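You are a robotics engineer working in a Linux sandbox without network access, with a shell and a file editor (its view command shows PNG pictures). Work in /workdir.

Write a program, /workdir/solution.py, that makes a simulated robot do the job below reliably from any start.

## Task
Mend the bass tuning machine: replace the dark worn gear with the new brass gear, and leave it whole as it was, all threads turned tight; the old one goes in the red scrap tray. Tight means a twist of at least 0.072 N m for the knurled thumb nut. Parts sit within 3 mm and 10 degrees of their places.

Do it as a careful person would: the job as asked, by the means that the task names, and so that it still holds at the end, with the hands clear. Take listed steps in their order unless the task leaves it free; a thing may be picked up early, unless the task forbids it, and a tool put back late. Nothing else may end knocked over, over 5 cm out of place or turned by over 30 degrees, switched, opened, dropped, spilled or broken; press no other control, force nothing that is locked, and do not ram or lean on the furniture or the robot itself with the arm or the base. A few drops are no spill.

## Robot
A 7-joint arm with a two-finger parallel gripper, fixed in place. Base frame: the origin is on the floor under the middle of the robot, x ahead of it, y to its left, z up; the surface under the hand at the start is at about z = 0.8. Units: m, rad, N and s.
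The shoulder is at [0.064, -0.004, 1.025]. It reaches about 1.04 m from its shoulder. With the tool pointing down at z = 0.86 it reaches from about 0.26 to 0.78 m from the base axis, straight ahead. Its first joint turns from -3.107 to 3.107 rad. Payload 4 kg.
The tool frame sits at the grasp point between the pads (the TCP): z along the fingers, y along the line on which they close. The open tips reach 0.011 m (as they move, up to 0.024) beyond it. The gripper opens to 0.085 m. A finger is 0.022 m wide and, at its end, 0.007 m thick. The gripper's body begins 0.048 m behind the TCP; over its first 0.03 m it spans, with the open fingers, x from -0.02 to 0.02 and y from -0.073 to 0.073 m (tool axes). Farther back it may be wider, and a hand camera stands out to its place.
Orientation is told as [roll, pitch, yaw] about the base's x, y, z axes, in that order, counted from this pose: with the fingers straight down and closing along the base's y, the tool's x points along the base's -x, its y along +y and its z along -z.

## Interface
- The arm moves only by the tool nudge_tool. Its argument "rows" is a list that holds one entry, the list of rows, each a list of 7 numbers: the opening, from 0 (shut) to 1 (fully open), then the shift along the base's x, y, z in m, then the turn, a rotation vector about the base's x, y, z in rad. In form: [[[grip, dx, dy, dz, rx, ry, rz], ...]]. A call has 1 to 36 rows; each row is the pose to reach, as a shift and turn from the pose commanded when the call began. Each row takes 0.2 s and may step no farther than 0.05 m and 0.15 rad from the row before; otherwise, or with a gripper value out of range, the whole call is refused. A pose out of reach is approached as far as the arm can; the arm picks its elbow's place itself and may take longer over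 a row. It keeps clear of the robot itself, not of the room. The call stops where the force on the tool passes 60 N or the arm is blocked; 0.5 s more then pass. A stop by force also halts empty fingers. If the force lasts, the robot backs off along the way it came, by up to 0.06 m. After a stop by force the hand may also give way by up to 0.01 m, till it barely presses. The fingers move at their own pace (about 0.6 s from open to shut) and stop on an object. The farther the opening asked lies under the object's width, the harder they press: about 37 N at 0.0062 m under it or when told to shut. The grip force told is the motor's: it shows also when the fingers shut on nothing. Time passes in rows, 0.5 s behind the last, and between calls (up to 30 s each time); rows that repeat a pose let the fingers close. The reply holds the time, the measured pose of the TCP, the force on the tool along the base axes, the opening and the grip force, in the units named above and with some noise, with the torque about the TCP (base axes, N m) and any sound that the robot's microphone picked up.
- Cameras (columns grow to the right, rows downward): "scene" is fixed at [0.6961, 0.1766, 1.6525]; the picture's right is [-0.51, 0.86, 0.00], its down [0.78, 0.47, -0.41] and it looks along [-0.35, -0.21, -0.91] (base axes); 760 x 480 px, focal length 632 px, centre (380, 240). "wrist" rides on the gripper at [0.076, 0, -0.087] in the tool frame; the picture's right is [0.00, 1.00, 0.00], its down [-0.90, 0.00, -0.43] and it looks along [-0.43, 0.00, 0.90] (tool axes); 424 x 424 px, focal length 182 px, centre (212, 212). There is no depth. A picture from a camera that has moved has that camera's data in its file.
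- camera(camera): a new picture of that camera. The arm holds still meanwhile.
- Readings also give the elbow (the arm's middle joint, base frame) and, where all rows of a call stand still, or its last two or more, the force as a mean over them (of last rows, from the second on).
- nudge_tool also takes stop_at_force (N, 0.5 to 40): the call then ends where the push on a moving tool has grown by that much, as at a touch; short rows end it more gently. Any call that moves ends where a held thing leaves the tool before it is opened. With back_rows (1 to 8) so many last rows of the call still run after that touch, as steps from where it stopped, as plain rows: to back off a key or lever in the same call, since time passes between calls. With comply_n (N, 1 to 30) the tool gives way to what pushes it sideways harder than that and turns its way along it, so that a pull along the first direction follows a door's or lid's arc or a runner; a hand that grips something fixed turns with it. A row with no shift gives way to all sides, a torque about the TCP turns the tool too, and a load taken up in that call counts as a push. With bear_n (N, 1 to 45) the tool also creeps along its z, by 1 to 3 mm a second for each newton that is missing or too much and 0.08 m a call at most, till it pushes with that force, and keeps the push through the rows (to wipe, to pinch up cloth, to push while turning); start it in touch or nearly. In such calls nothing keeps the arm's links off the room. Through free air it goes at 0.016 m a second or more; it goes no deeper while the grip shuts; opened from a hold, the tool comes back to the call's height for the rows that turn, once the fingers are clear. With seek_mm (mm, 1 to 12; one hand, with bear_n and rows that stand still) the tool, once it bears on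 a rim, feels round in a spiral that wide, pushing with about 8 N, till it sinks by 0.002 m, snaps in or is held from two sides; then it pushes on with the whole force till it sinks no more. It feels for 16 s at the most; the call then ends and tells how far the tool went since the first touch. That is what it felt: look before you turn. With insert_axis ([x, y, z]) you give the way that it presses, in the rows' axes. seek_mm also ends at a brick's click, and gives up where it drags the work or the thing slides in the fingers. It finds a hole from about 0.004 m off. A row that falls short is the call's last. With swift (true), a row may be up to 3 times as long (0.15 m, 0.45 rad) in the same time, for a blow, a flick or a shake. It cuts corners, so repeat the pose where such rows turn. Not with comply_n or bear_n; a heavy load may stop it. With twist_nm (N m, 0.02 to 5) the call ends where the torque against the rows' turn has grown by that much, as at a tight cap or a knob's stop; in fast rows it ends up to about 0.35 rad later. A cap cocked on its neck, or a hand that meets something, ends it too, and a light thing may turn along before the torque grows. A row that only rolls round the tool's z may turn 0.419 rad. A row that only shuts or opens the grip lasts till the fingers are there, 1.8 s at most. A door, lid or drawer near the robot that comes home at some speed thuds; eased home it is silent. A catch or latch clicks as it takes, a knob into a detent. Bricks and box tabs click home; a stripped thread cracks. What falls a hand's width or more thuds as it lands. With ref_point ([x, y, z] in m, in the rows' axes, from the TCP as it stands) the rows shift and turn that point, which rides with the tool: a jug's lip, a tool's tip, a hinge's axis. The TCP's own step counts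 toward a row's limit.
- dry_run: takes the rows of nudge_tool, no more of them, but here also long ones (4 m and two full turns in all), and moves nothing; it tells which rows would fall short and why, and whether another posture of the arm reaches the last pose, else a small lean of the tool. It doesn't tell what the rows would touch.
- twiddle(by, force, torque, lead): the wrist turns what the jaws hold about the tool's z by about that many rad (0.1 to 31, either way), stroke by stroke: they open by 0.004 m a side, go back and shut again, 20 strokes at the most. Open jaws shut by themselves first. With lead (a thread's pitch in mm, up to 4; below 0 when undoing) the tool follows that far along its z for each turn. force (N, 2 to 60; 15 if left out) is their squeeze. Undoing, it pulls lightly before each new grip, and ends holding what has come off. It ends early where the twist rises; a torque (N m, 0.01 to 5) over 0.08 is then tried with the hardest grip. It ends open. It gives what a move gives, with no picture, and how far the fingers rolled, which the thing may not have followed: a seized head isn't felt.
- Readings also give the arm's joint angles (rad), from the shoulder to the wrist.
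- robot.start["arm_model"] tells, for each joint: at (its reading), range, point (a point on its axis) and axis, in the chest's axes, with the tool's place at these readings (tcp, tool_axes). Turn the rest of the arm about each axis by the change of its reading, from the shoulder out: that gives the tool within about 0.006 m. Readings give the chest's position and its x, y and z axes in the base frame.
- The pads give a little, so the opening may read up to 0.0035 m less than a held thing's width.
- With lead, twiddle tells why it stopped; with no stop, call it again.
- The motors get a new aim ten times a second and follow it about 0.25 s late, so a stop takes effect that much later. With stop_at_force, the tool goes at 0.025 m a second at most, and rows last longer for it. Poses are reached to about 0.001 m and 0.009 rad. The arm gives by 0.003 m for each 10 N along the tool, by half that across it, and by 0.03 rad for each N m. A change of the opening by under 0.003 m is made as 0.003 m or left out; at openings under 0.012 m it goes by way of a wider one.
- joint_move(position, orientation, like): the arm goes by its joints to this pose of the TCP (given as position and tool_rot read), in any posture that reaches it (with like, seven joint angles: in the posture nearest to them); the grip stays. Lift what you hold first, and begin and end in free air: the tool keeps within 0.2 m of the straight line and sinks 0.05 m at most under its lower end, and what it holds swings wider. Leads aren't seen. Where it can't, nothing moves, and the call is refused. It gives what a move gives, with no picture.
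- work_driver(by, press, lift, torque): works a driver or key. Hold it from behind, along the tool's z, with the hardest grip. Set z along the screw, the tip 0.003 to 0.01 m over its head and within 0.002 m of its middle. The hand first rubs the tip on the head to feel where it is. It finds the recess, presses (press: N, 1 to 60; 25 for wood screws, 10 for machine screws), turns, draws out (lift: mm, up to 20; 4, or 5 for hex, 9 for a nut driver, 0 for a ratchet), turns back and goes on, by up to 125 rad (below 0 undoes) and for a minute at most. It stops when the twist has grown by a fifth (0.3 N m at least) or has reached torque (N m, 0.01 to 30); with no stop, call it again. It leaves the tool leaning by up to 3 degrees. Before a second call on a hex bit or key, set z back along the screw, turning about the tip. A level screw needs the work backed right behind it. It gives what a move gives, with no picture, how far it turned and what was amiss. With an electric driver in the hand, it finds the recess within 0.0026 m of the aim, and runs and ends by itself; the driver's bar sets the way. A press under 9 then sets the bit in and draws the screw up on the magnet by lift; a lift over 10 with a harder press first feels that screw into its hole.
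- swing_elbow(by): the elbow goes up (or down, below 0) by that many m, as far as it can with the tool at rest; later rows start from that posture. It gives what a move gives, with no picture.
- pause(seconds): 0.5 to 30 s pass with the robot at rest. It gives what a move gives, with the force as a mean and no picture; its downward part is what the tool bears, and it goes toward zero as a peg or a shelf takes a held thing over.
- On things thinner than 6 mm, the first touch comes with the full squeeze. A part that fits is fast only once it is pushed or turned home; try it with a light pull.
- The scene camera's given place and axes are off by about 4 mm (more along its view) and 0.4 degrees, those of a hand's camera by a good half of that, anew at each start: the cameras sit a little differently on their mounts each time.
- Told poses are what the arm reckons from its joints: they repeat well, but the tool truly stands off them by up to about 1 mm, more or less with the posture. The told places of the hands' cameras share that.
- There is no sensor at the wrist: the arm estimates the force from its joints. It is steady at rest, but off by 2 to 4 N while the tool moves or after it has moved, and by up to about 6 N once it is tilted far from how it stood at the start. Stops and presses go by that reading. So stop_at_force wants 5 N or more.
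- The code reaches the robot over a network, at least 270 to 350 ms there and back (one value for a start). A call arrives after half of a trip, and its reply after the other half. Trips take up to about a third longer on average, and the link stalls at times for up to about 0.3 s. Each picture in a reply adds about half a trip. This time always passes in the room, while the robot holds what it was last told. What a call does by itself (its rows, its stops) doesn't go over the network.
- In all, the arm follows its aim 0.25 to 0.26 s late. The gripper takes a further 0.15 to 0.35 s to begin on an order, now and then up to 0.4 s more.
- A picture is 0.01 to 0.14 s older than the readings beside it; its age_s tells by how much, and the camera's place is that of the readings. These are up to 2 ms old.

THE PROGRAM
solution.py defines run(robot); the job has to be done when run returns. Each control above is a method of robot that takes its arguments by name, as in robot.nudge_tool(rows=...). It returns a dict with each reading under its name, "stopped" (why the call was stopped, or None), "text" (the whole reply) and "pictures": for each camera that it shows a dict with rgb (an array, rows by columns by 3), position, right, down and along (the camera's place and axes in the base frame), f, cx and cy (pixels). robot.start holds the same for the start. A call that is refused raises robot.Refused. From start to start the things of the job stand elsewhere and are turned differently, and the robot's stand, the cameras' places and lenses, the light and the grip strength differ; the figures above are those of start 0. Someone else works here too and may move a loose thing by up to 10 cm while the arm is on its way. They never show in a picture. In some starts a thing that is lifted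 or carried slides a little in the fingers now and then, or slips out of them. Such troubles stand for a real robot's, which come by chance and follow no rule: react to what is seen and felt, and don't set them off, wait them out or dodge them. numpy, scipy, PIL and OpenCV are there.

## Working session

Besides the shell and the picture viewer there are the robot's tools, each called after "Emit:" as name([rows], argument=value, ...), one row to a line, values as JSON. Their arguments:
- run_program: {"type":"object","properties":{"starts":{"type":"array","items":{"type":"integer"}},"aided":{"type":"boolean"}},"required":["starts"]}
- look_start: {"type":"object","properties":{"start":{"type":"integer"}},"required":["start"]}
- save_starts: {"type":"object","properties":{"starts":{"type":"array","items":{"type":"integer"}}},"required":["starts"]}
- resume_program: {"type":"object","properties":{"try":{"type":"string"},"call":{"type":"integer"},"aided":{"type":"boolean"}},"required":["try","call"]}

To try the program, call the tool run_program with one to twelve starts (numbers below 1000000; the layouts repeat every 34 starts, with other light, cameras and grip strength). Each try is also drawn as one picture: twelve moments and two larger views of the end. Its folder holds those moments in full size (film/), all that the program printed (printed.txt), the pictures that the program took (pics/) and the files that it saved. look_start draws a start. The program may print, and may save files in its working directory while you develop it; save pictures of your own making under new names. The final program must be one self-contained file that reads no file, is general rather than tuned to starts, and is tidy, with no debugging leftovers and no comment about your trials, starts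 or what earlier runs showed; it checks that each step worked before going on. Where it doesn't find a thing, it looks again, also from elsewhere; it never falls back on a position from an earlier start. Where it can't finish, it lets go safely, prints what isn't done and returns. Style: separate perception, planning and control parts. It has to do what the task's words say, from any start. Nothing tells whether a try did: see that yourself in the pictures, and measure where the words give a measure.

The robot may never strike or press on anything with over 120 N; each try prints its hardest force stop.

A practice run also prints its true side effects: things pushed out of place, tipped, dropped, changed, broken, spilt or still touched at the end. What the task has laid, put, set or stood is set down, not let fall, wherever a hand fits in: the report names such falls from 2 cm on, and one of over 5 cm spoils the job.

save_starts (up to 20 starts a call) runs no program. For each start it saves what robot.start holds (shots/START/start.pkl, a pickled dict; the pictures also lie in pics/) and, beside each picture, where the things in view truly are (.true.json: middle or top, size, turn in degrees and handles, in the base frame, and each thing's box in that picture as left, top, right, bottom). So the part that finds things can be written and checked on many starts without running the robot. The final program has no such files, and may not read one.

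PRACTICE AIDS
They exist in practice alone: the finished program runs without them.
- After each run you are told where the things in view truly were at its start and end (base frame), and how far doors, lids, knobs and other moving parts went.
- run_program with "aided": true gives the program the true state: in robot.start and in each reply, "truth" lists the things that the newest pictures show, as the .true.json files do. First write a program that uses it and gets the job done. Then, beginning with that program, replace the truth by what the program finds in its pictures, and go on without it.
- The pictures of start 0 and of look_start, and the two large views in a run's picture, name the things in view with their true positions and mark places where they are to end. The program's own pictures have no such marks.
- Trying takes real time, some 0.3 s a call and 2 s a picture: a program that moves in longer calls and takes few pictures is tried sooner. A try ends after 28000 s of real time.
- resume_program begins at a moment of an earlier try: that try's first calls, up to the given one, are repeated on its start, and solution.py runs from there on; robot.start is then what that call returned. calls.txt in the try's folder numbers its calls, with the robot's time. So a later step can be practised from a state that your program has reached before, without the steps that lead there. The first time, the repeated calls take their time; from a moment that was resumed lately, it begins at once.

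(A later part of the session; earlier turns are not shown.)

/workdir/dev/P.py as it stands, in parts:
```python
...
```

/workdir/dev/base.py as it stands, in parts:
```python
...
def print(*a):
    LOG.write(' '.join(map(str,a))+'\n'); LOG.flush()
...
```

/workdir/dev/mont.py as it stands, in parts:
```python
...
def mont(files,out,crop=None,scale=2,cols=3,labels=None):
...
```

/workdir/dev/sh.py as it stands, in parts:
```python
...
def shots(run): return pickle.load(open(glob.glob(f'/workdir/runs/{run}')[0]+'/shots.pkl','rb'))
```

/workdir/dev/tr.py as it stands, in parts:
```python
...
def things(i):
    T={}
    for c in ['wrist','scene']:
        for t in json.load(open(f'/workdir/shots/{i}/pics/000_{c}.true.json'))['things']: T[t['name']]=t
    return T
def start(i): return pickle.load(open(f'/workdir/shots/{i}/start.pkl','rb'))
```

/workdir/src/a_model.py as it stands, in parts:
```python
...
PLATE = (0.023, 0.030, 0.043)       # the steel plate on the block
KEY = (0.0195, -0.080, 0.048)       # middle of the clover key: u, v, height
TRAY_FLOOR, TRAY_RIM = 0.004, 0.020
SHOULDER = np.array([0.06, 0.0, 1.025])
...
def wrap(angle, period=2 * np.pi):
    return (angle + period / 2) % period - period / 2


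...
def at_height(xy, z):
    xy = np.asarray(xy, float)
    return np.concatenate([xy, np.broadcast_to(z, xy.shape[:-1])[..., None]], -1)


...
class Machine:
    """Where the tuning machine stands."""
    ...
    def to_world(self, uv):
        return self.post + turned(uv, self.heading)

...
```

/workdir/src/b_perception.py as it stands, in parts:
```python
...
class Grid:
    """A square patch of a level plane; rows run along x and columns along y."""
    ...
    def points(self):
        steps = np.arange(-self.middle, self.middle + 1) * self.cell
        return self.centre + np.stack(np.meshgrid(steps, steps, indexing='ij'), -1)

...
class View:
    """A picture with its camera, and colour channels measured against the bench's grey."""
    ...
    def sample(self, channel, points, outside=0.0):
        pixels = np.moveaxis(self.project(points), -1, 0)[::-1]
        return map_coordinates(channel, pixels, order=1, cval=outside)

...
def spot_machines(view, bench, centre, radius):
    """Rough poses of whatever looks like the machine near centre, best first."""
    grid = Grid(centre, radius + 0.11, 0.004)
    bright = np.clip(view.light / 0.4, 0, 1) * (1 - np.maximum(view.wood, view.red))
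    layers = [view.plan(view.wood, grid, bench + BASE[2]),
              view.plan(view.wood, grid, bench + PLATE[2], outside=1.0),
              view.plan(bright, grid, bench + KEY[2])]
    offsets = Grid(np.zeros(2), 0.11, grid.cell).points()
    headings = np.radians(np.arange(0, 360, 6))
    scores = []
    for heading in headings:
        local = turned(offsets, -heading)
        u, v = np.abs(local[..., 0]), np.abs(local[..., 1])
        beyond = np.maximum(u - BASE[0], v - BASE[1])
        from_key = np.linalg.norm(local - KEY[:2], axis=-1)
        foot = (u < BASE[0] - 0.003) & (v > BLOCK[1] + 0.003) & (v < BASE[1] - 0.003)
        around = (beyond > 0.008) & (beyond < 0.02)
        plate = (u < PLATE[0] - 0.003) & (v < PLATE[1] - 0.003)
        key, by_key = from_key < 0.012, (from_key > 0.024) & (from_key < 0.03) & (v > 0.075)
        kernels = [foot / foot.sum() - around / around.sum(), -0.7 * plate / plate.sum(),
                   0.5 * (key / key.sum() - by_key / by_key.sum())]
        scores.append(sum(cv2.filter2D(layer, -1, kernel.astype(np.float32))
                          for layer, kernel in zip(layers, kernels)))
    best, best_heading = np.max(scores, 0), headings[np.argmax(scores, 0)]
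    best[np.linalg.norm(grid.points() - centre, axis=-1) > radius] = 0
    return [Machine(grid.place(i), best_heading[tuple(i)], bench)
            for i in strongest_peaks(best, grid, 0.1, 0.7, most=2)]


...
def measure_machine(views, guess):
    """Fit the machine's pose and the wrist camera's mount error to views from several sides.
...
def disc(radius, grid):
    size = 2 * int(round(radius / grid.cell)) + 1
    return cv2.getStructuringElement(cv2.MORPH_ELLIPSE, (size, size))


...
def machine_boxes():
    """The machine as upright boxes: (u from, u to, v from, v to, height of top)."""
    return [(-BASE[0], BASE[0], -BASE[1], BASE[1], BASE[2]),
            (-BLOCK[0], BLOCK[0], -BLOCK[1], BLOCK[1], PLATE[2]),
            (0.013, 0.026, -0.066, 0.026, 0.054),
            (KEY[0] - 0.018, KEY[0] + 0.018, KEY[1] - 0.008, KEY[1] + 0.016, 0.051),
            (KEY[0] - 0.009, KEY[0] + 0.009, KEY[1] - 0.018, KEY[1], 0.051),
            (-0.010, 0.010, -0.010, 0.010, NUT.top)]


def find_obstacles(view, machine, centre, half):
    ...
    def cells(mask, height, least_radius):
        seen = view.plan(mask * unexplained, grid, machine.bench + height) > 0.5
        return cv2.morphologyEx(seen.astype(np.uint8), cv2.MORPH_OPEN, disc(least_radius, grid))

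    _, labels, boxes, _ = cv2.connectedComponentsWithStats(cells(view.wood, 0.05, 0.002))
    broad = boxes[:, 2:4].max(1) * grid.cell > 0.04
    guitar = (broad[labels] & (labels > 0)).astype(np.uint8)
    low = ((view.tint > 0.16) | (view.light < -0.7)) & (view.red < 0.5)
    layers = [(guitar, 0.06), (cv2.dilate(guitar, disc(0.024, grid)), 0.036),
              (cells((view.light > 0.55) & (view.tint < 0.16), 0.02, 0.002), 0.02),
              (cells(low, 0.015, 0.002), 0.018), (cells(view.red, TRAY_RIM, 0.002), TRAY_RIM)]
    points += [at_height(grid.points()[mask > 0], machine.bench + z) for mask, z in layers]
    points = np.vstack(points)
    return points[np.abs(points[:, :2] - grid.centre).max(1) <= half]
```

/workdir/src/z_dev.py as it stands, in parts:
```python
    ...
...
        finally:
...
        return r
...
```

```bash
                continue
            shift = measure_ring(view, part, again[0]).xy - sighting.xy
            if np.linalg.norm(shift) > 0.004:
                continue
            shift = shift / 2 if np.linalg.norm(shift) < 0.002 else np.zeros(2)
            pose = replace(grasp.pose, position=grasp.pose.position + [*shift, 0])
            self.arm.feel(pose.backed_off(-0.005))
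            rest = self.arm.position[2] + TIP_GAP - pose.position[2]
            if rest > 0.008:
                continue
            self.arm.move(pose.at(pose.position[2] + max(rest, -0.001)), hold=1)
            self.arm.grip(part)
            self.in_hand_offset = turned(sighting.xy + shift - self.arm.position[:2], -self.arm.aim.yaw)
            del self.last_seen[part]
            self.rise()
            if grasp.true_to_post or not for_post:
                return
            self.park(part, keep_lean=grasp.pose)
        raise Failure(f'the {part.name} could not be picked up')

    def park(self, part, keep_lean=None):
        """Set the held part down flat on a free piece of the bench."""
        tilt = keep_lean.lean @ unit(keep_lean.yaw + np.pi / 2) if keep_lean else 0.0
        avoid = list(self.last_seen.values())
        for v in (0.0, -0.12, 0.12):
            zone = self.machine.to_world((-0.11, v))
            view = self.look_down_on(zone, 0.25, self.work_yaw)
            xy = plan_parking(view, self.machine, find_obstacles(view, self.machine, zone, 0.3), avoid)
            if xy is None:
                continue
            pose = grasp_pose(xy, self.bench, self.work_yaw, tilt)
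            self.travel(pose.at(self.bench + TRAVEL))
            self.arm.go(pose.at(pose.position[2] + 0.035))
            self.arm.feel(pose.at(pose.position[2] - 0.006))
            if self.arm.position[2] > pose.position[2] + 0.007:
                avoid.append(xy)
                continue
            self.arm.release()
            self.last_seen[part] = xy
            self.rise()
            return
        raise Failure(f'there is no free place to set the {part.name} down')

    def scrap(self, part):
        """Lay the held gear in the tray, and see that it lies there."""
        for _ in range(ATTEMPTS):
            view, outline = self.find_tray()
            pose = plan_scrapping(outline, find_obstacles(view, self.machine, self.tray, 0.15), self.machine)
            if pose is None:
                raise Failure('the hand finds no way into the scrap tray')
            gear = pose.backed_off(-GRIP_HEIGHT).xy
            self.travel(reaching(pose.xy, self.bench + TRAVEL, pose.yaw))
            self.arm.go(pose.at(self.bench + 0.075))
            outline = measure_tray(self.look(), self.machine, gear)
            if outline is None or depth_inside(outline, gear) < 0.008:
                continue
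            over_floor = pose.position[2] - GRIP_HEIGHT < self.bench + (TRAY_FLOOR + TRAY_RIM) / 2
            self.arm.feel(pose.at(pose.position[2] - 0.005 * over_floor))
            if self.arm.position[2] > pose.position[2] + 0.006:
                continue
            self.arm.release(0.006)
            self.arm.move(self.arm.aim.at(self.bench + 0.075), step=0.005)
            self.last_seen[part] = gear
            if not self.lies_in_tray(part):
                raise Dropped
            return
        raise Failure('the worn gear could not be laid in the scrap tray')

    def lies_in_tray(self, part):
        view, outline = self.find_tray()
        z = self.bench + TRAY_FLOOR + part.height
        return any(depth_inside(outline, s.xy) > 0.005 for s in spot_rings(view, part, self.tray, 0.07, z, 0.45))

    def after_drop(self, part):
        """Let a lost part come to rest, and note where to look for it first."""
        near_post = np.linalg.norm(self.arm.position[:2] - self.machine.post) < 0.04
        self.last_seen.setdefault(part, self.arm.position[:2])
        self.arm.wait(1.5)
        if self.arm.position[2] > self.bench + TRAVEL - 0.005 or self.arm.reading['gripper_width'] < 0.012:
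            self.arm.set_opening(part.width + ELBOW_ROOM)
        self.rise()
        if near_post and self.feel_stack() > part.seat + 0.003:
            self.on_post.add(part)
            del self.last_seen[part]
        else:
            self.on_post.discard(part)

    def take_off(self, part, put_away):
        for _ in range(ATTEMPTS):
            try:
                self.take(part)
                put_away(part)
                return
            except Dropped:
                self.after_drop(part)
        raise Failure(f'the {part.name} keeps getting away')

    # ---- Putting the machine together ----

    def fit(self, part):
        for _ in range(ATTEMPTS):
            try:
                if part in self.on_post:
                    if abs(self.feel_stack() - part.top) < 0.0012 and part is not NUT:
                        return
                    self.take_from_post(part)
                    self.park(part)
                self.pick_up(part, for_post=True)
                if not self.slide_on(part):
                    self.park(part)
                    continue
                self.on_post.add(part)
                if part is NUT:
                    self.tighten_nut()
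                else:
                    self.arm.release()
                if abs(self.feel_stack() - part.top) < 0.0012:
                    return
            except Dropped:
                self.after_drop(part)
        raise Failure(f'the {part.name} does not go home on the post')

    def seen_in_hand(self, part):
        """Where the held part's middle is from the TCP (in the hand's level axes), and its turn."""
        self.travel(upright(self.machine.to_world((-0.04, 0)), self.bench + TRAVEL, self.work_yaw))
        view, pose = self.look(), self.arm.measured
        sightings = spot_rings(view, part, pose.xy, 0.009, pose.position[2] - GRIP_HEIGHT + part.height, 0.4)
        if not sightings:
            return self.in_hand_offset, 0.0
        sighting = measure_ring(view, part, sightings[0])
        offset = turned(sighting.xy - pose.xy, -pose.yaw)
        if abs(offset[0] - self.in_hand_offset[0]) < 0.0015:
            offset = (offset + self.in_hand_offset) / 2
        return offset, wrap(sighting.turn - pose.yaw, np.pi / 2) if part.square else 0.0

    def slide_on(self, part):
        """Push the held part down the post (the nut: onto its thread); False if it won't go."""
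        offset, turn = self.seen_in_hand(part)
        if abs(turn) > 0.2:
            return False
        yaw = self.work_yaw - turn
        xy = self.machine.post - turned([offset[0], 0.0], yaw)
        home = self.bench + part.seat + GRIP_HEIGHT + (0.0055 if part is NUT else 0.0)
        self.travel(upright(xy, self.bench + TRAVEL - 0.002, yaw))
        self.arm.feel(upright(xy, home - 0.006, yaw), force=6)
        for twist in (0.0, 0.08, -0.16, 0.24):
            if self.arm.position[2] < home + 0.002:
                return True
            if part.square:
                self.arm.move(replace(self.arm.aim, yaw=self.arm.aim.yaw + twist))
            self.arm.move(hold=1, bear_n=8, seek_mm=3)
            self.arm.feel(self.arm.aim.at(home - 0.006), force=6)
        return self.arm.position[2] < home + 0.002

    def tighten_nut(self):
        self.arm.held = None
        z, lowest = self.arm.position[2], self.bench + NUT.seat + GRIP_HEIGHT + 0.002
        for _ in range(8):
            stopped, rolled = self.arm.twiddle(by=25.0, lead=THREAD_PITCH_MM, force=20, torque=TIGHT_NM)
            if 'hold nothing' in stopped:
                raise Dropped
            if 'torque asked' in stopped:
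                return
            z = max(z - rolled * THREAD_PITCH_MM / 2000 / np.pi, lowest)
            self.arm.move(upright(self.machine.post, z, self.arm.aim.yaw))
        raise Failure('the thumb nut does not get tight')

    # ---- Ending ----

    def stand_clear(self):
        """Set down whatever is still held and take the hand away."""
        if self.arm.held:
            try:
                self.park(self.arm.held)
            except (Failure, Dropped):
                self.arm.held = None
                self.arm.feel(self.arm.aim.at(self.bench + TIP_REACH))
                self.arm.release()
        self.rise()
        xy = self.machine.to_world((-0.15, 0)) if self.machine else self.arm.aim.xy
        self.travel(reaching(xy, self.bench + 0.22, easy_yaw(xy)), FULL_OPENING)


def run(robot):
    job = Job(robot)
    steps = job.steps()
    try:
        while steps:
            steps[0][1]()
            steps.pop(0)
        print('Done: the brass gear is in, the nut is tight and the worn gear lies in the tray.')
    except (Failure, robot.Refused) as trouble:
        print(f'Stopped: {trouble}. Not done: ' + '; '.join(name for name, _ in steps) + '.')
    try:
        job.stand_clear()
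    except (Failure, robot.Refused) as trouble:
        print(f'The hand could not be taken clear: {trouble}.')
E
sed -i 's/^from scipy.spatial.transform import Rotation/from scipy.spatial import cKDTree\nfrom scipy.spatial.transform import Rotation/' a_model.py
cat > z_dev.py <<'E'


# ---- development harness (not part of the final file)
import pickle, traceback, functools, time as _time
_LOG = open('log.txt', 'w'); _SHOTS = []; _STACK = []; _N = [0]
_NAMES = dict(old='dark worn gear', new='new brass gear', washer='white thrust washer', nut='knurled thumb nut', tray='red scrap tray')
np.set_printoptions(precision=4, suppress=True, linewidth=200)
def _log(*a): _LOG.write(' '.join(map(str, a)) + '\n'); _LOG.flush()
def _short(x):
    if isinstance(x, Part): return x.name
    if isinstance(x, (View, Job)) or callable(x): return ''
    if isinstance(x, np.ndarray) and x.size > 6: return f'<{len(x)}>'
    if isinstance(x, (tuple, list)): return '[' + ' '.join(filter(None, map(_short, x))) + ']'
    if isinstance(x, float): return f'{x:.4f}'
    if isinstance(x, Sighting): return f'S({x.top} {np.degrees(x.turn):.0f} {x.score:.2f})'
    if isinstance(x, Pose): return f'P({x.position} {x.yaw:.2f} {np.round(x.lean, 2)})'
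    if isinstance(x, Grasp): return f'G({_short(x.pose)} {x.true_to_post})'
    if isinstance(x, Machine): return f'M({x.post} {np.degrees(x.heading):.1f} {x.bench:.4f})'
    return str(x)
def _trace(f, enter):
    @functools.wraps(f)
    def g(*a, **k):
        if enter: _log('>' * (len(_STACK) + 1), f.__name__, _short(a)); _STACK.append(f.__name__)
        try: r = f(*a, **k)
        except Exception as e: _log('!!', f.__name__, repr(e)); raise
        finally:
            if enter: _STACK.pop()
        if r is not None or not enter: _log('  =', f.__name__, _short(r))
        return r
    return g
for _n in [n for n in vars(Job) if callable(getattr(Job, n)) and n not in ('__init__', 'steps', 'rise', 'travel', 'look', 'look_down_on', 'survey', 'over_post', 'take', 'loose_rings')]: setattr(Job, _n, _trace(getattr(Job, _n), True))
for _n in [n for n in list(globals()) if n.startswith(('spot_', 'measure_', 'plan_'))]: globals()[_n] = _trace(globals()[_n], False)
class _Spy:
    def __init__(s, r): s.r = r; s.start = r.start; s.Refused = r.Refused; s.last = r.start
    def __getattr__(s, name):
        def call(**k):
            r = getattr(s.r, name)(**k); _N[0] += 1
            if name == 'camera':
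                T = {t['name']: t for t in r.get('truth', [])}
                _SHOTS.append(dict(n=_N[0], tag=(_STACK or ['-'])[-1], cam=k['camera'], pic=r['pictures'][k['camera']], pos=s.last['position'], rot=s.last['tool_rot'], truth=T))
                _log(f'    #{_N[0]} SHOT{len(_SHOTS) - 1}', k['camera'], *[f"{a}{T[n]['centre']}/{T[n]['yaw']:.0f}/{T[n]['tilt']}" for a, n in _NAMES.items() if n in T])
            else:
                s.last = l = r
                o = {a: b for a, b in k.items() if a != 'rows'}
                _log(f'    #{_N[0]}', name[:5], o or '', 't', l['time'], l['position'], l['tool_rot'], 'F', l['wrist_force'], 'w', l['gripper_width'], l['grasp_force'], l.get('fingers rolled', ''), (l['stopped'] or '')[:70], l.get('sound', ''))
            return r
        return call
_run = run
def run(robot):
    try: _run(_Spy(robot))
    except Exception: _log(traceback.format_exc()); print(traceback.format_exc()[-600:])
    finally: pickle.dump(_SHOTS, open('shots.pkl', 'wb'))
E
cat > /workdir/dev/build.sh <<'E'
#!/bin/bash
cd /workdir/src
if [ "$1" = final ]; then cat a_*.py b_*.py c_*.py d_*.py > ../solution.py; else cat a_*.py b_*.py c_*.py d_*.py z_dev.py > ../solution.py; fi
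python -c "compile(open('../solution.py').read(),'s','exec')" && wc -l ../solution.py
E
chmod +x /workdir/dev/build.sh; /workdir/dev/build.sh
cd /workdir/dev; cat > P.py <<'E'
import sys
exec(''.join(open('/workdir/src/'+f).read() for f in('a_model.py','b_perception.py','c_planning.py','d_control.py')))
np.set_printoptions(precision=3,suppress=True,linewidth=200)
N=dict(old='dark worn gear',new='new brass gear',washer='white thrust washer',nut='knurled thumb nut',tray='red scrap tray')
PT=dict(old=OLD_GEAR,new=NEW_GEAR,washer=WASHER,nut=NUT)
def draw(view,rgb,pts,col=None):
    im=rgb[...,::-1].copy() if rgb is not None else None
    for p,uv in zip(pts,view.project(pts)):
        h=p[2]-0.8; c=col or ((255,0,0) if h<0.019 else (0,255,0) if h<0.03 else (0,255,255) if h<0.04 else (255,0,255))
        if 0<=uv[0]<im.shape[1] and 0<=uv[1]<im.shape[0]: im[int(uv[1]),int(uv[0])]=c
    return im
E
cat > t4.py <<'E'
from P import *; from sh import *; from mont import mont; from tr import *; import time
ims=[];L=[]
for r in (1,4,7,10,18,26):
    S={}
    for s in shots(f'011_start{r}'): S.setdefault(s['tag'],s)
    T=S['mo1']['truth'][N['old']]; M=Machine(np.array(T['centre'][:2]),np.radians(T['yaw']+90),0.8)
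    M,e,_=measure_machine([View(S[t]['pic']) for t in('mo1','mo2','mo0')],M)
    s=S['wide']; v=View(s['pic'],e,True); ob=find_obstacles(v,M,M.to_world((-.11,0)),0.3); xy=plan_parking(v,M,ob,[])
    im=draw(v,s['pic']['rgb'],ob); cv2.circle(im,tuple(np.int32(v.project(at_height(xy,.8)))),5,(0,0,255),1); ims.append(im[:250]); print(r,'park',M.to_local(xy))
    s=S['far_new']; v=View(s['pic'],e,True); g=measure_ring(v,NEW_GEAR,spot_rings(v,NEW_GEAR,s['truth'][N['new']]['centre'],0.11,.809,.8)[0]); t=time.time(); ob=find_obstacles(v,M,g.xy,0.11); G=plan_grasp(NEW_GEAR,g,ob)
    print('  grasp',G and (M.to_local(G.pose.xy),np.degrees(wrap(G.pose.yaw-M.heading-np.pi)),G.pose.lean,G.true_to_post),'%.1fs'%(time.time()-t)); ims.append(draw(v,s['pic']['rgb'],ob)[:250])
    s=S['tray']; v=View(s['pic'],e,True); c=np.array(s['truth'][N['tray']]['centre'][:2]); o=measure_tray(v,M,c); t=time.time(); ob=find_obstacles(v,M,c,0.15); p=plan_scrapping(o,ob,M)
    print('  tray',p and (M.to_local(p.backed_off(-GRIP_HEIGHT).xy),p.position[2],np.degrees(wrap(p.yaw-M.heading-np.pi)),p.lean),'%.1fs'%(time.time()-t)); im=draw(v,s['pic']['rgb'],ob[ob[:,2]>.825])
    cv2.polylines(im,[np.int32(v.project(at_height(o,.82)))],True,(255,255,255),1)
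    if p: cv2.polylines(im,[np.int32(v.project(at_height(p.backed_off(-GRIP_HEIGHT).xy+0.014*unit(np.arange(20)*np.pi/10),.82)))],True,(0,0,0),1)
    ims.append(im[:250])
    s=S['tray2']; v=View(s['pic'],e,True); print('  old',[(round(x.score,2),np.round((x.xy-s['truth'][N['old']]['centre'][:2])*1e3,1)) for x in spot_rings(v,OLD_GEAR,c,0.07,.813,.3)])
mont(ims,'/workdir/view/a.png',scale=1.3,cols=3)
for i in range(34):
    T=things(i); s=start(i); M=Machine(np.array(T[N['old']]['centre'][:2]),0,0.8); t=T.get(N['tray']) or T['scrap']; c=np.array((t.get('centre') or t['top'])[:2])
    print(i,[int(np.linalg.norm(x-c)*1e3) for x in spot_trays(View(s['pictures']['scene']),M)],end='; ')
E
python t4.py
```

```text
1221 ../solution.py
1 park [-0.09 -0.11]
  grasp (array([-0.01 , -0.104]), np.float64(37.6927674952476), array([ 0.183, -0.238]), np.False_) 0.0s
  tray (array([-0.138,  0.018]), np.float64(0.8292), np.float64(0.0), array([-0., -0.])) 0.0s
  old [(np.float32(1.0), array([1., 0.]))]
4 park [-0.11  0.  ]
  grasp (array([-0.05 , -0.265]), np.float64(-6.078472686539691), array([-0., -0.]), True) 0.0s
  tray (array([0.054, 0.129]), np.float64(0.8462582852063827), np.float64(0.0), array([ 0.014, -0.069])) 0.1s
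  old [(np.float32(1.0), array([ 0., -1.]))]
7 park [-0.11  0.06]
  grasp (array([-0.131, -0.02 ]), np.float64(-61.05229304165491), array([-0., -0.]), True) 0.0s
  tray (array([0.042, 0.177]), np.float64(0.8292), np.float64(0.0), array([ 0., -0.])) 0.0s
  old [(np.float32(1.0), array([0., 0.]))]
10 park [-0.11 -0.  ]
  grasp (array([ 0.075, -0.165]), np.float64(-8.841922162944908), array([-0.046, -0.296]), np.False_) 0.0s
  tray (array([0.014, 0.204]), np.float64(0.8292), np.float64(0.0), array([ 0., -0.])) 0.0s
  old [(np.float32(1.0), array([1., 0.]))]
18 park [-0.11  0.  ]
  grasp (array([-0.163, -0.182]), np.float64(0.3545629434702008), array([ 0., -0.]), True) 0.0s
  tray (array([0.059, 0.109]), np.float64(0.8452000000000001), np.float64(0.0), array([ 0., -0.])) 0.1s
  old [(np.float32(1.0), array([-0.,  0.])), (np.float32(0.38), array([ 61., -15.]))]
26 park [-0.11 -0.  ]
  grasp (array([-0.075, -0.177]), np.float64(-42.16828613127067), array([ 0., -0.]), True) 0.0s
  tray (array([0.055, 0.169]), np.float64(0.8452000000000001), np.float64(0.0), array([0., 0.])) 0.1s
  old [(np.float32(1.0), array([-1., -1.]))]
0 [4, 313]; 1 [4, 473]; 2 [27, 297, 395]; 3 [8, 433]; 4 [15, 412, 461]; 5 [11, 284, 241]; 6 [11, 412]; 7 [11, 414, 465]; 8 [9, 185, 257]; 9 [2, 283, 306]; 10 [5, 394, 451]; 11 [14, 327, 331]; 12 [7, 267, 205]; 13 [1, 354, 287]; 14 [22, 255]; 15 [5, 259, 321]; 16 [2, 316, 257]; 17 [10, 271]; 18 [29, 320, 252]; 19 [4, 307]; 20 [1, 163]; 21 [9, 403, 470]; 22 [7, 220, 385]; 23 [11, 469, 360]; 24 [4, 349, 291]; 25 [15, 325, 289]; 26 [28, 322, 303]; 27 [3, 394, 261]; 28 [1, 273]; 29 [10, 376, 432]; 30 [13, 293]; 31 [18, 302, 280]; 32 [3, 279]; 33 [2, 377, 238]; 
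```

View /workdir/view/a.png

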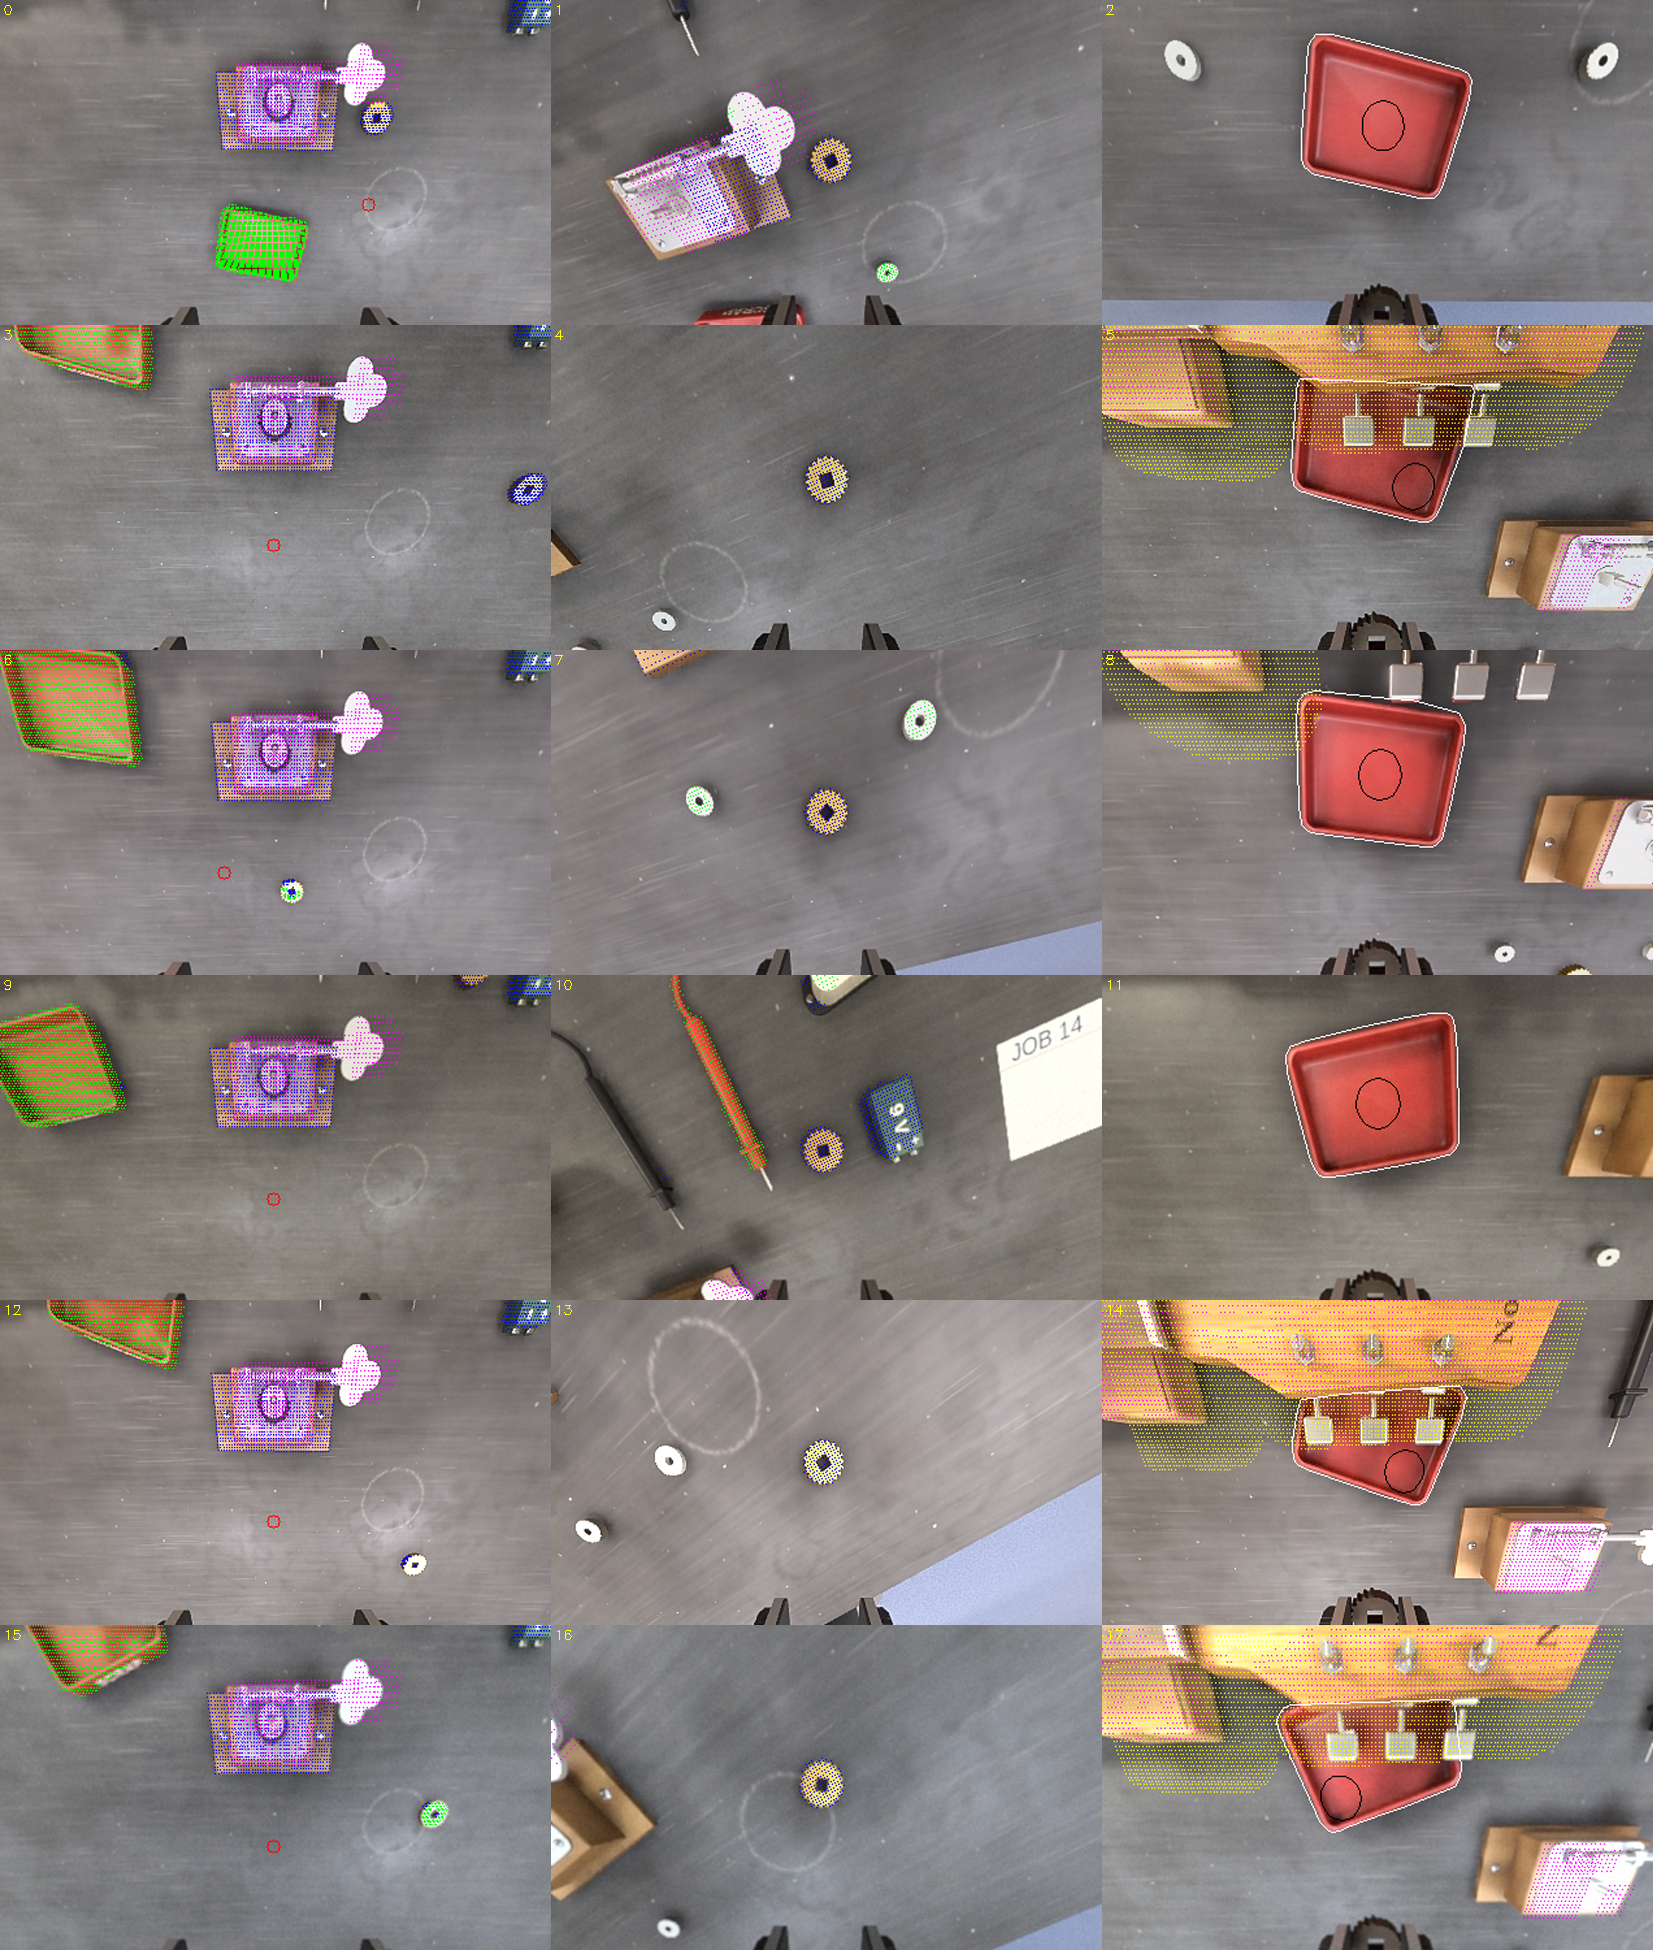

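```bash
cd /workdir/dev; cat > t5.py <<'E'
from P import *; from sh import *; from mont import mont
ims=[]
for r,t in ((1,'far_new'),(7,'mo0'),(7,'mq0'),(1,'mo2')):
    S={}
    for s in shots(f'011_start{r}'): S.setdefault(s['tag'],s)
    T=S['mo1']['truth'][N['old']]; M=Machine(np.array(T['centre'][:2]),np.radians(T['yaw']+90),0.8)
    M,e,_=measure_machine([View(S[t]['pic']) for t in('mo1','mo2','mo0')],M)
    v=View(S[t]['pic'],e); g=Grid(np.array([0.02,-0.07]),0.04,0.0002); P=at_height(M.to_world(g.points()),0.849)
    im=np.stack([v.sample(S[t]['pic']['rgb'][...,k].astype(float),P) for k in (2,1,0)],-1).astype(np.uint8).copy()
    im[::50,::5]=(0,0,255); im[::5,::50]=(0,0,255); ims.append(im)
mont(ims,'/workdir/view/a.png',scale=1,cols=4)
E
python t5.py
```

```text
(no output)
```

View /workdir/view/a.png

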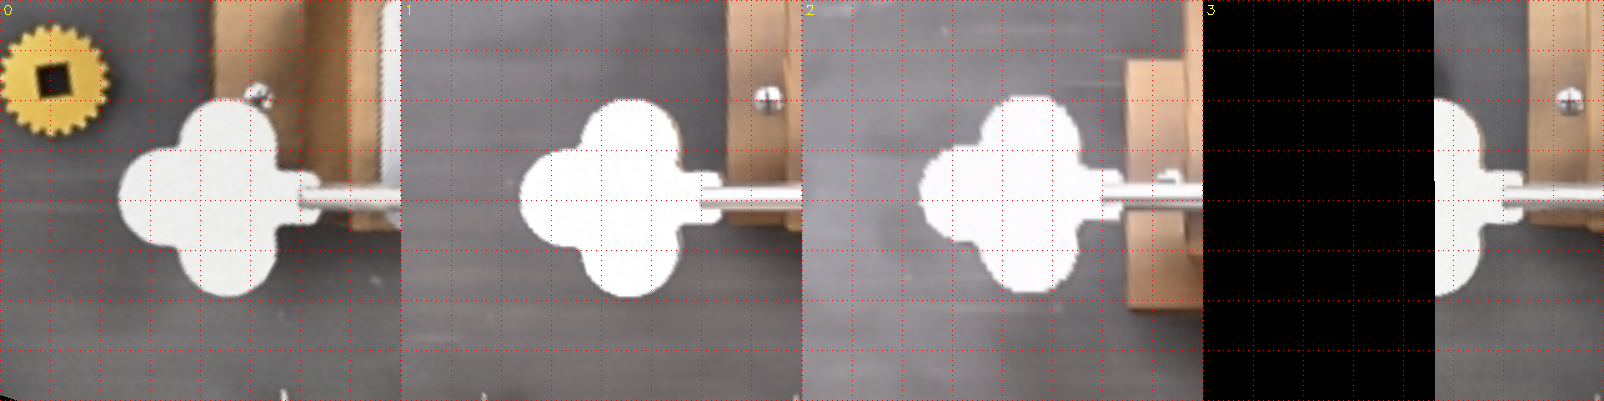

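```bash
cd /workdir/src; python - <<'E'
s=open('a_model.py').read()
s=s.replace("KEY = (0.0195, -0.080, 0.048)","KEY = (0.0195, -0.068, 0.050)")
open('a_model.py','w').write(s)
s=open('b_perception.py').read()
s=s.replace('''            (0.013, 0.026, -0.066, 0.026, 0.054),
            (KEY[0] - 0.018, KEY[0] + 0.018, KEY[1] - 0.008, KEY[1] + 0.016, 0.051),
            (KEY[0] - 0.009, KEY[0] + 0.009, KEY[1] - 0.018, KEY[1], 0.051),
''','''            (0.013, 0.026, -0.055, 0.026, 0.054),
            (KEY[0] - 0.0195, KEY[0] + 0.0195, KEY[1] - 0.006, KEY[1] + 0.014, KEY[2]),
            (KEY[0] - 0.009, KEY[0] + 0.009, KEY[1] - 0.018, KEY[1], KEY[2]),
''')
s=s.replace("key, by_key = from_key < 0.012, (from_key > 0.024) & (from_key < 0.03) & (v > 0.075)","key, by_key = from_key < 0.012, (from_key > 0.024) & (from_key < 0.03) & (v > -KEY[1])")
s=s.replace("disc(0.024, grid)","disc(0.026, grid)")
open('b_perception.py','w').write(s)
E
cd ../dev; cat > t1.py <<'E'
from P import *; from tr import *
for i in range(34):
    T=things(i); s=start(i); m=np.array(T['dark worn gear']['centre'][:2]); th=np.radians(T['dark worn gear']['yaw']+90)
    r=spot_machines(View(s['pictures']['scene']),0.8,SHOULDER[:2]+[.25,0],.75)
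    print(i,' '.join(f'({np.linalg.norm(M.post-m)*1e3:.0f},{np.degrees(wrap(M.heading-th)):.0f})' for M in r),end='; ')
E
python t1.py; ./build.sh
```

```text
0 (2,0); 1 (10,0); 2 (1,3); 3 (12,0) (380,90); 4 (15,0); 5 (7,0); 6 (10,0) (361,-180); 7 (8,0) (557,-180); 8 (9,0) (381,90); 9 (4,0) (341,-180); 10 (9,0) (134,-150); 11 (16,3); 12 (4,0) (371,66); 13 (5,0); 14 (2,0) (72,78); 15 (4,0); 16 (2,0); 17 (5,0) (347,-180); 18 (5,0); 19 (5,0) (343,-180); 20 (4,0); 21 (7,0) (337,-174); 22 (6,0); 23 (6,0) (65,84); 24 (4,0); 25 (5,0); 26 (10,0); 27 (4,0); 28 (4,0); 29 (7,0) (347,-180); 30 (18,0) (333,-180); 31 (5,0); 32 (7,0) (365,90); 33 (4,0) (341,-180); 1221 ../solution.py
```

Emit:
run_program(starts=[0,1], aided=true)

```text
start 0: the program ran to its end; ended at 415 s after 132 calls; force stops 0; side effects: none; picture: runs/012_start0/film.png
truly, at the start (base frame, m): new brass gear middle [0.499, -0.084, 0.805], turned 79.0 degrees; white thrust washer middle [0.565, -0.03, 0.856], turned -90.0 degrees; knurled thumb nut middle [0.565, -0.03, 0.864], turned -90.0 degrees; dark worn gear middle [0.565, -0.03, 0.848], turned -90.0 degrees; scrap top [0.572, 0.146, 0.804], turned -122.0 degrees; third tuning peg middle [0.648, 0.067, 0.833], turned to -0.0 degrees (shut 0.0, open 360.0); second tuning peg middle [0.648, 0.101, 0.833], turned to -0.0 degrees (shut 0.0, open 360.0); red scrap tray middle [0.572, 0.146, 0.81], turned -122.0 degrees; first tuning peg middle [0.648, 0.135, 0.833], turned to -0.0 degrees (shut 0.0, open 360.0); black test probe middle [0.695, -0.07, 0.806], turned -90.0 degrees; red test probe middle [0.695, -0.15, 0.806], turned -90.0 degrees; nine volt battery middle [0.648, -0.25, 0.808], turned 180.0 degrees
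truly, at the end (base frame, m): new brass gear middle [0.499, -0.084, 0.805], turned 79.0 degrees; white thrust washer middle [0.414, -0.069, 0.803], turned 1.0 degrees; knurled thumb nut middle [0.455, 0.0, 0.805], turned 87.0 degrees; dark worn gear middle [0.485, -0.17, 0.805], turned -90.0 degrees; scrap top [0.572, 0.146, 0.804], turned -122.0 degrees; third tuning peg middle [0.648, 0.067, 0.833], turned to -0.0 degrees (shut 0.0, open 360.0); red scrap tray middle [0.572, 0.146, 0.81], turned -122.0 degrees; second tuning peg middle [0.648, 0.101, 0.833], turned to -0.0 degrees (shut 0.0, open 360.0); first tuning peg middle [0.648, 0.135, 0.833], turned to -0.0 degrees (shut 0.0, open 360.0); black test probe middle [0.695, -0.07, 0.806], turned -90.0 degrees; red test probe middle [0.695, -0.15, 0.806], turned -90.0 degrees; nine volt battery middle [0.648, -0.25, 0.808], turned 180.0 degrees
truly, parts that move: third tuning peg turns from 0 (shut) to 360 (open) degrees: -0 at the start, -0 to -0 on the way, -0 at the end; second tuning peg turns from 0 (shut) to 360 (open) degrees: -0 at the start, -0 to -0 on the way, -0 at the end; first tuning peg turns from 0 (shut) to 360 (open) degrees: -0 at the start, -0 to -0 on the way, -0 at the end; third string post turns from 0 (shut) to 360 (open) degrees: -0 at the start, -0 to -0 on the way, -0 at the end; sixth string post turns from 0 (shut) to 360 (open) degrees: 0 at the start, 0 to 0 on the way, 0 at the end; fifth string post turns from 0 (shut) to 360 (open) degrees: 0 at the start, 0 to 0 on the way, 0 at the end; sixth tuning peg turns from 0 (shut) to 360 (open) degrees: 0 at the start, 0 to 0 on the way, 0 at the end; fifth tuning peg turns from 0 (shut) to 360 (open) degrees: 0 at the start,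 0 to 0 on the way, 0 at the end
Stopped: the worn gear could not be laid in the scrap tray. Not done: put the worn gear in the scrap tray; fit the brass gear; fit the washer; fit the thumb nut and turn it tight.

start 1: the program ran to its end; ended at 408 s after 116 calls; force stops 0; side effects: none; picture: runs/012_start1/film.png
truly, at the start (base frame, m): new brass gear middle [0.611, -0.179, 0.805], turned -172.0 degrees; white thrust washer middle [0.615, -0.08, 0.856], turned -90.0 degrees; knurled thumb nut middle [0.615, -0.08, 0.864], turned -90.0 degrees; dark worn gear middle [0.615, -0.08, 0.848], turned -90.0 degrees; scrap top [0.478, -0.061, 0.804], turned 78.0 degrees; red scrap tray middle [0.478, -0.061, 0.81], turned 78.0 degrees; second tuning peg middle [0.698, 0.051, 0.833], turned to -0.0 degrees (shut 0.0, open 360.0); first tuning peg middle [0.698, 0.085, 0.833], turned to -0.0 degrees (shut 0.0, open 360.0); third tuning peg middle [0.698, 0.017, 0.833], turned to -0.0 degrees (shut 0.0, open 360.0); cork-faced neck rest middle [0.75, 0.2, 0.818], turned -90.0 degrees; fifth tuning peg middle [0.802, 0.051, 0.833], turned to 0.0 degrees (shut 0.0, open 360.0); fourth tuning peg middle [0.802, 0.085, 0.833], turned to 0.0 degrees (shut 0.0, open 360.0)
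truly, at the end (base frame, m): new brass gear middle [0.611, -0.179, 0.805], turned -172.0 degrees; white thrust washer middle [0.533, 0.058, 0.803], turned -90.0 degrees; knurled thumb nut middle [0.527, -0.192, 0.805], turned -92.0 degrees; dark worn gear middle [0.447, -0.183, 0.805], turned -90.0 degrees; scrap top [0.478, -0.061, 0.804], turned 78.0 degrees; red scrap tray middle [0.478, -0.061, 0.81], turned 78.0 degrees; third tuning peg middle [0.698, 0.017, 0.833], turned to -0.0 degrees (shut 0.0, open 360.0); second tuning peg middle [0.698, 0.051, 0.833], turned to -0.0 degrees (shut 0.0, open 360.0); first tuning peg middle [0.698, 0.085, 0.833], turned to -0.0 degrees (shut 0.0, open 360.0); black test probe middle [0.745, -0.12, 0.806], turned -90.0 degrees; red test probe middle [0.745, -0.2, 0.806], turned -90.0 degrees; nine volt battery middle [0.698, -0.3, 0.808], turned 180.0 degrees; sixth tuning peg middle [0.802, 0.017, 0.833], turned to 0.0 degrees (shut 0.0, open 360.0); fifth tuning peg middle [0.802, 0.051, 0.833], turned to 0.0 degrees (shut 0.0, open 360.0); fourth tuning peg middle [0.802, 0.085, 0.833], turned to 0.0 degrees (shut 0.0, open 360.0); cork-faced neck rest middle [0.75, 0.2, 0.818], turned -90.0 degrees
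truly, parts that move: second tuning peg turns from 0 (shut) to 360 (open) degrees: -0 at the start, -0 to -0 on the way, -0 at the end; first tuning peg turns from 0 (shut) to 360 (open) degrees: -0 at the start, -0 to -0 on the way, -0 at the end; third tuning peg turns from 0 (shut) to 360 (open) degrees: -0 at the start, -0 to -0 on the way, -0 at the end; fifth tuning peg turns from 0 (shut) to 360 (open) degrees: 0 at the start, 0 to 0 on the way, 0 at the end; fourth tuning peg turns from 0 (shut) to 360 (open) degrees: 0 at the start, 0 to 0 on the way, 0 at the end; sixth tuning peg turns from 0 (shut) to 360 (open) degrees: 0 at the start, 0 to 0 on the way, 0 at the end; third string post turns from 0 (shut) to 360 (open) degrees: -0 at the start, -0 to -0 on the way, -0 at the end; sixth string post turns from 0 (shut) to 360 (open) degrees: 0 at the start, 0 to 0 on the way, 0 at the end
Stopped: the worn gear could not be laid in the scrap tray. Not done: put the worn gear in the scrap tray; fit the brass gear; fit the washer; fit the thumb nut and turn it tight.
```

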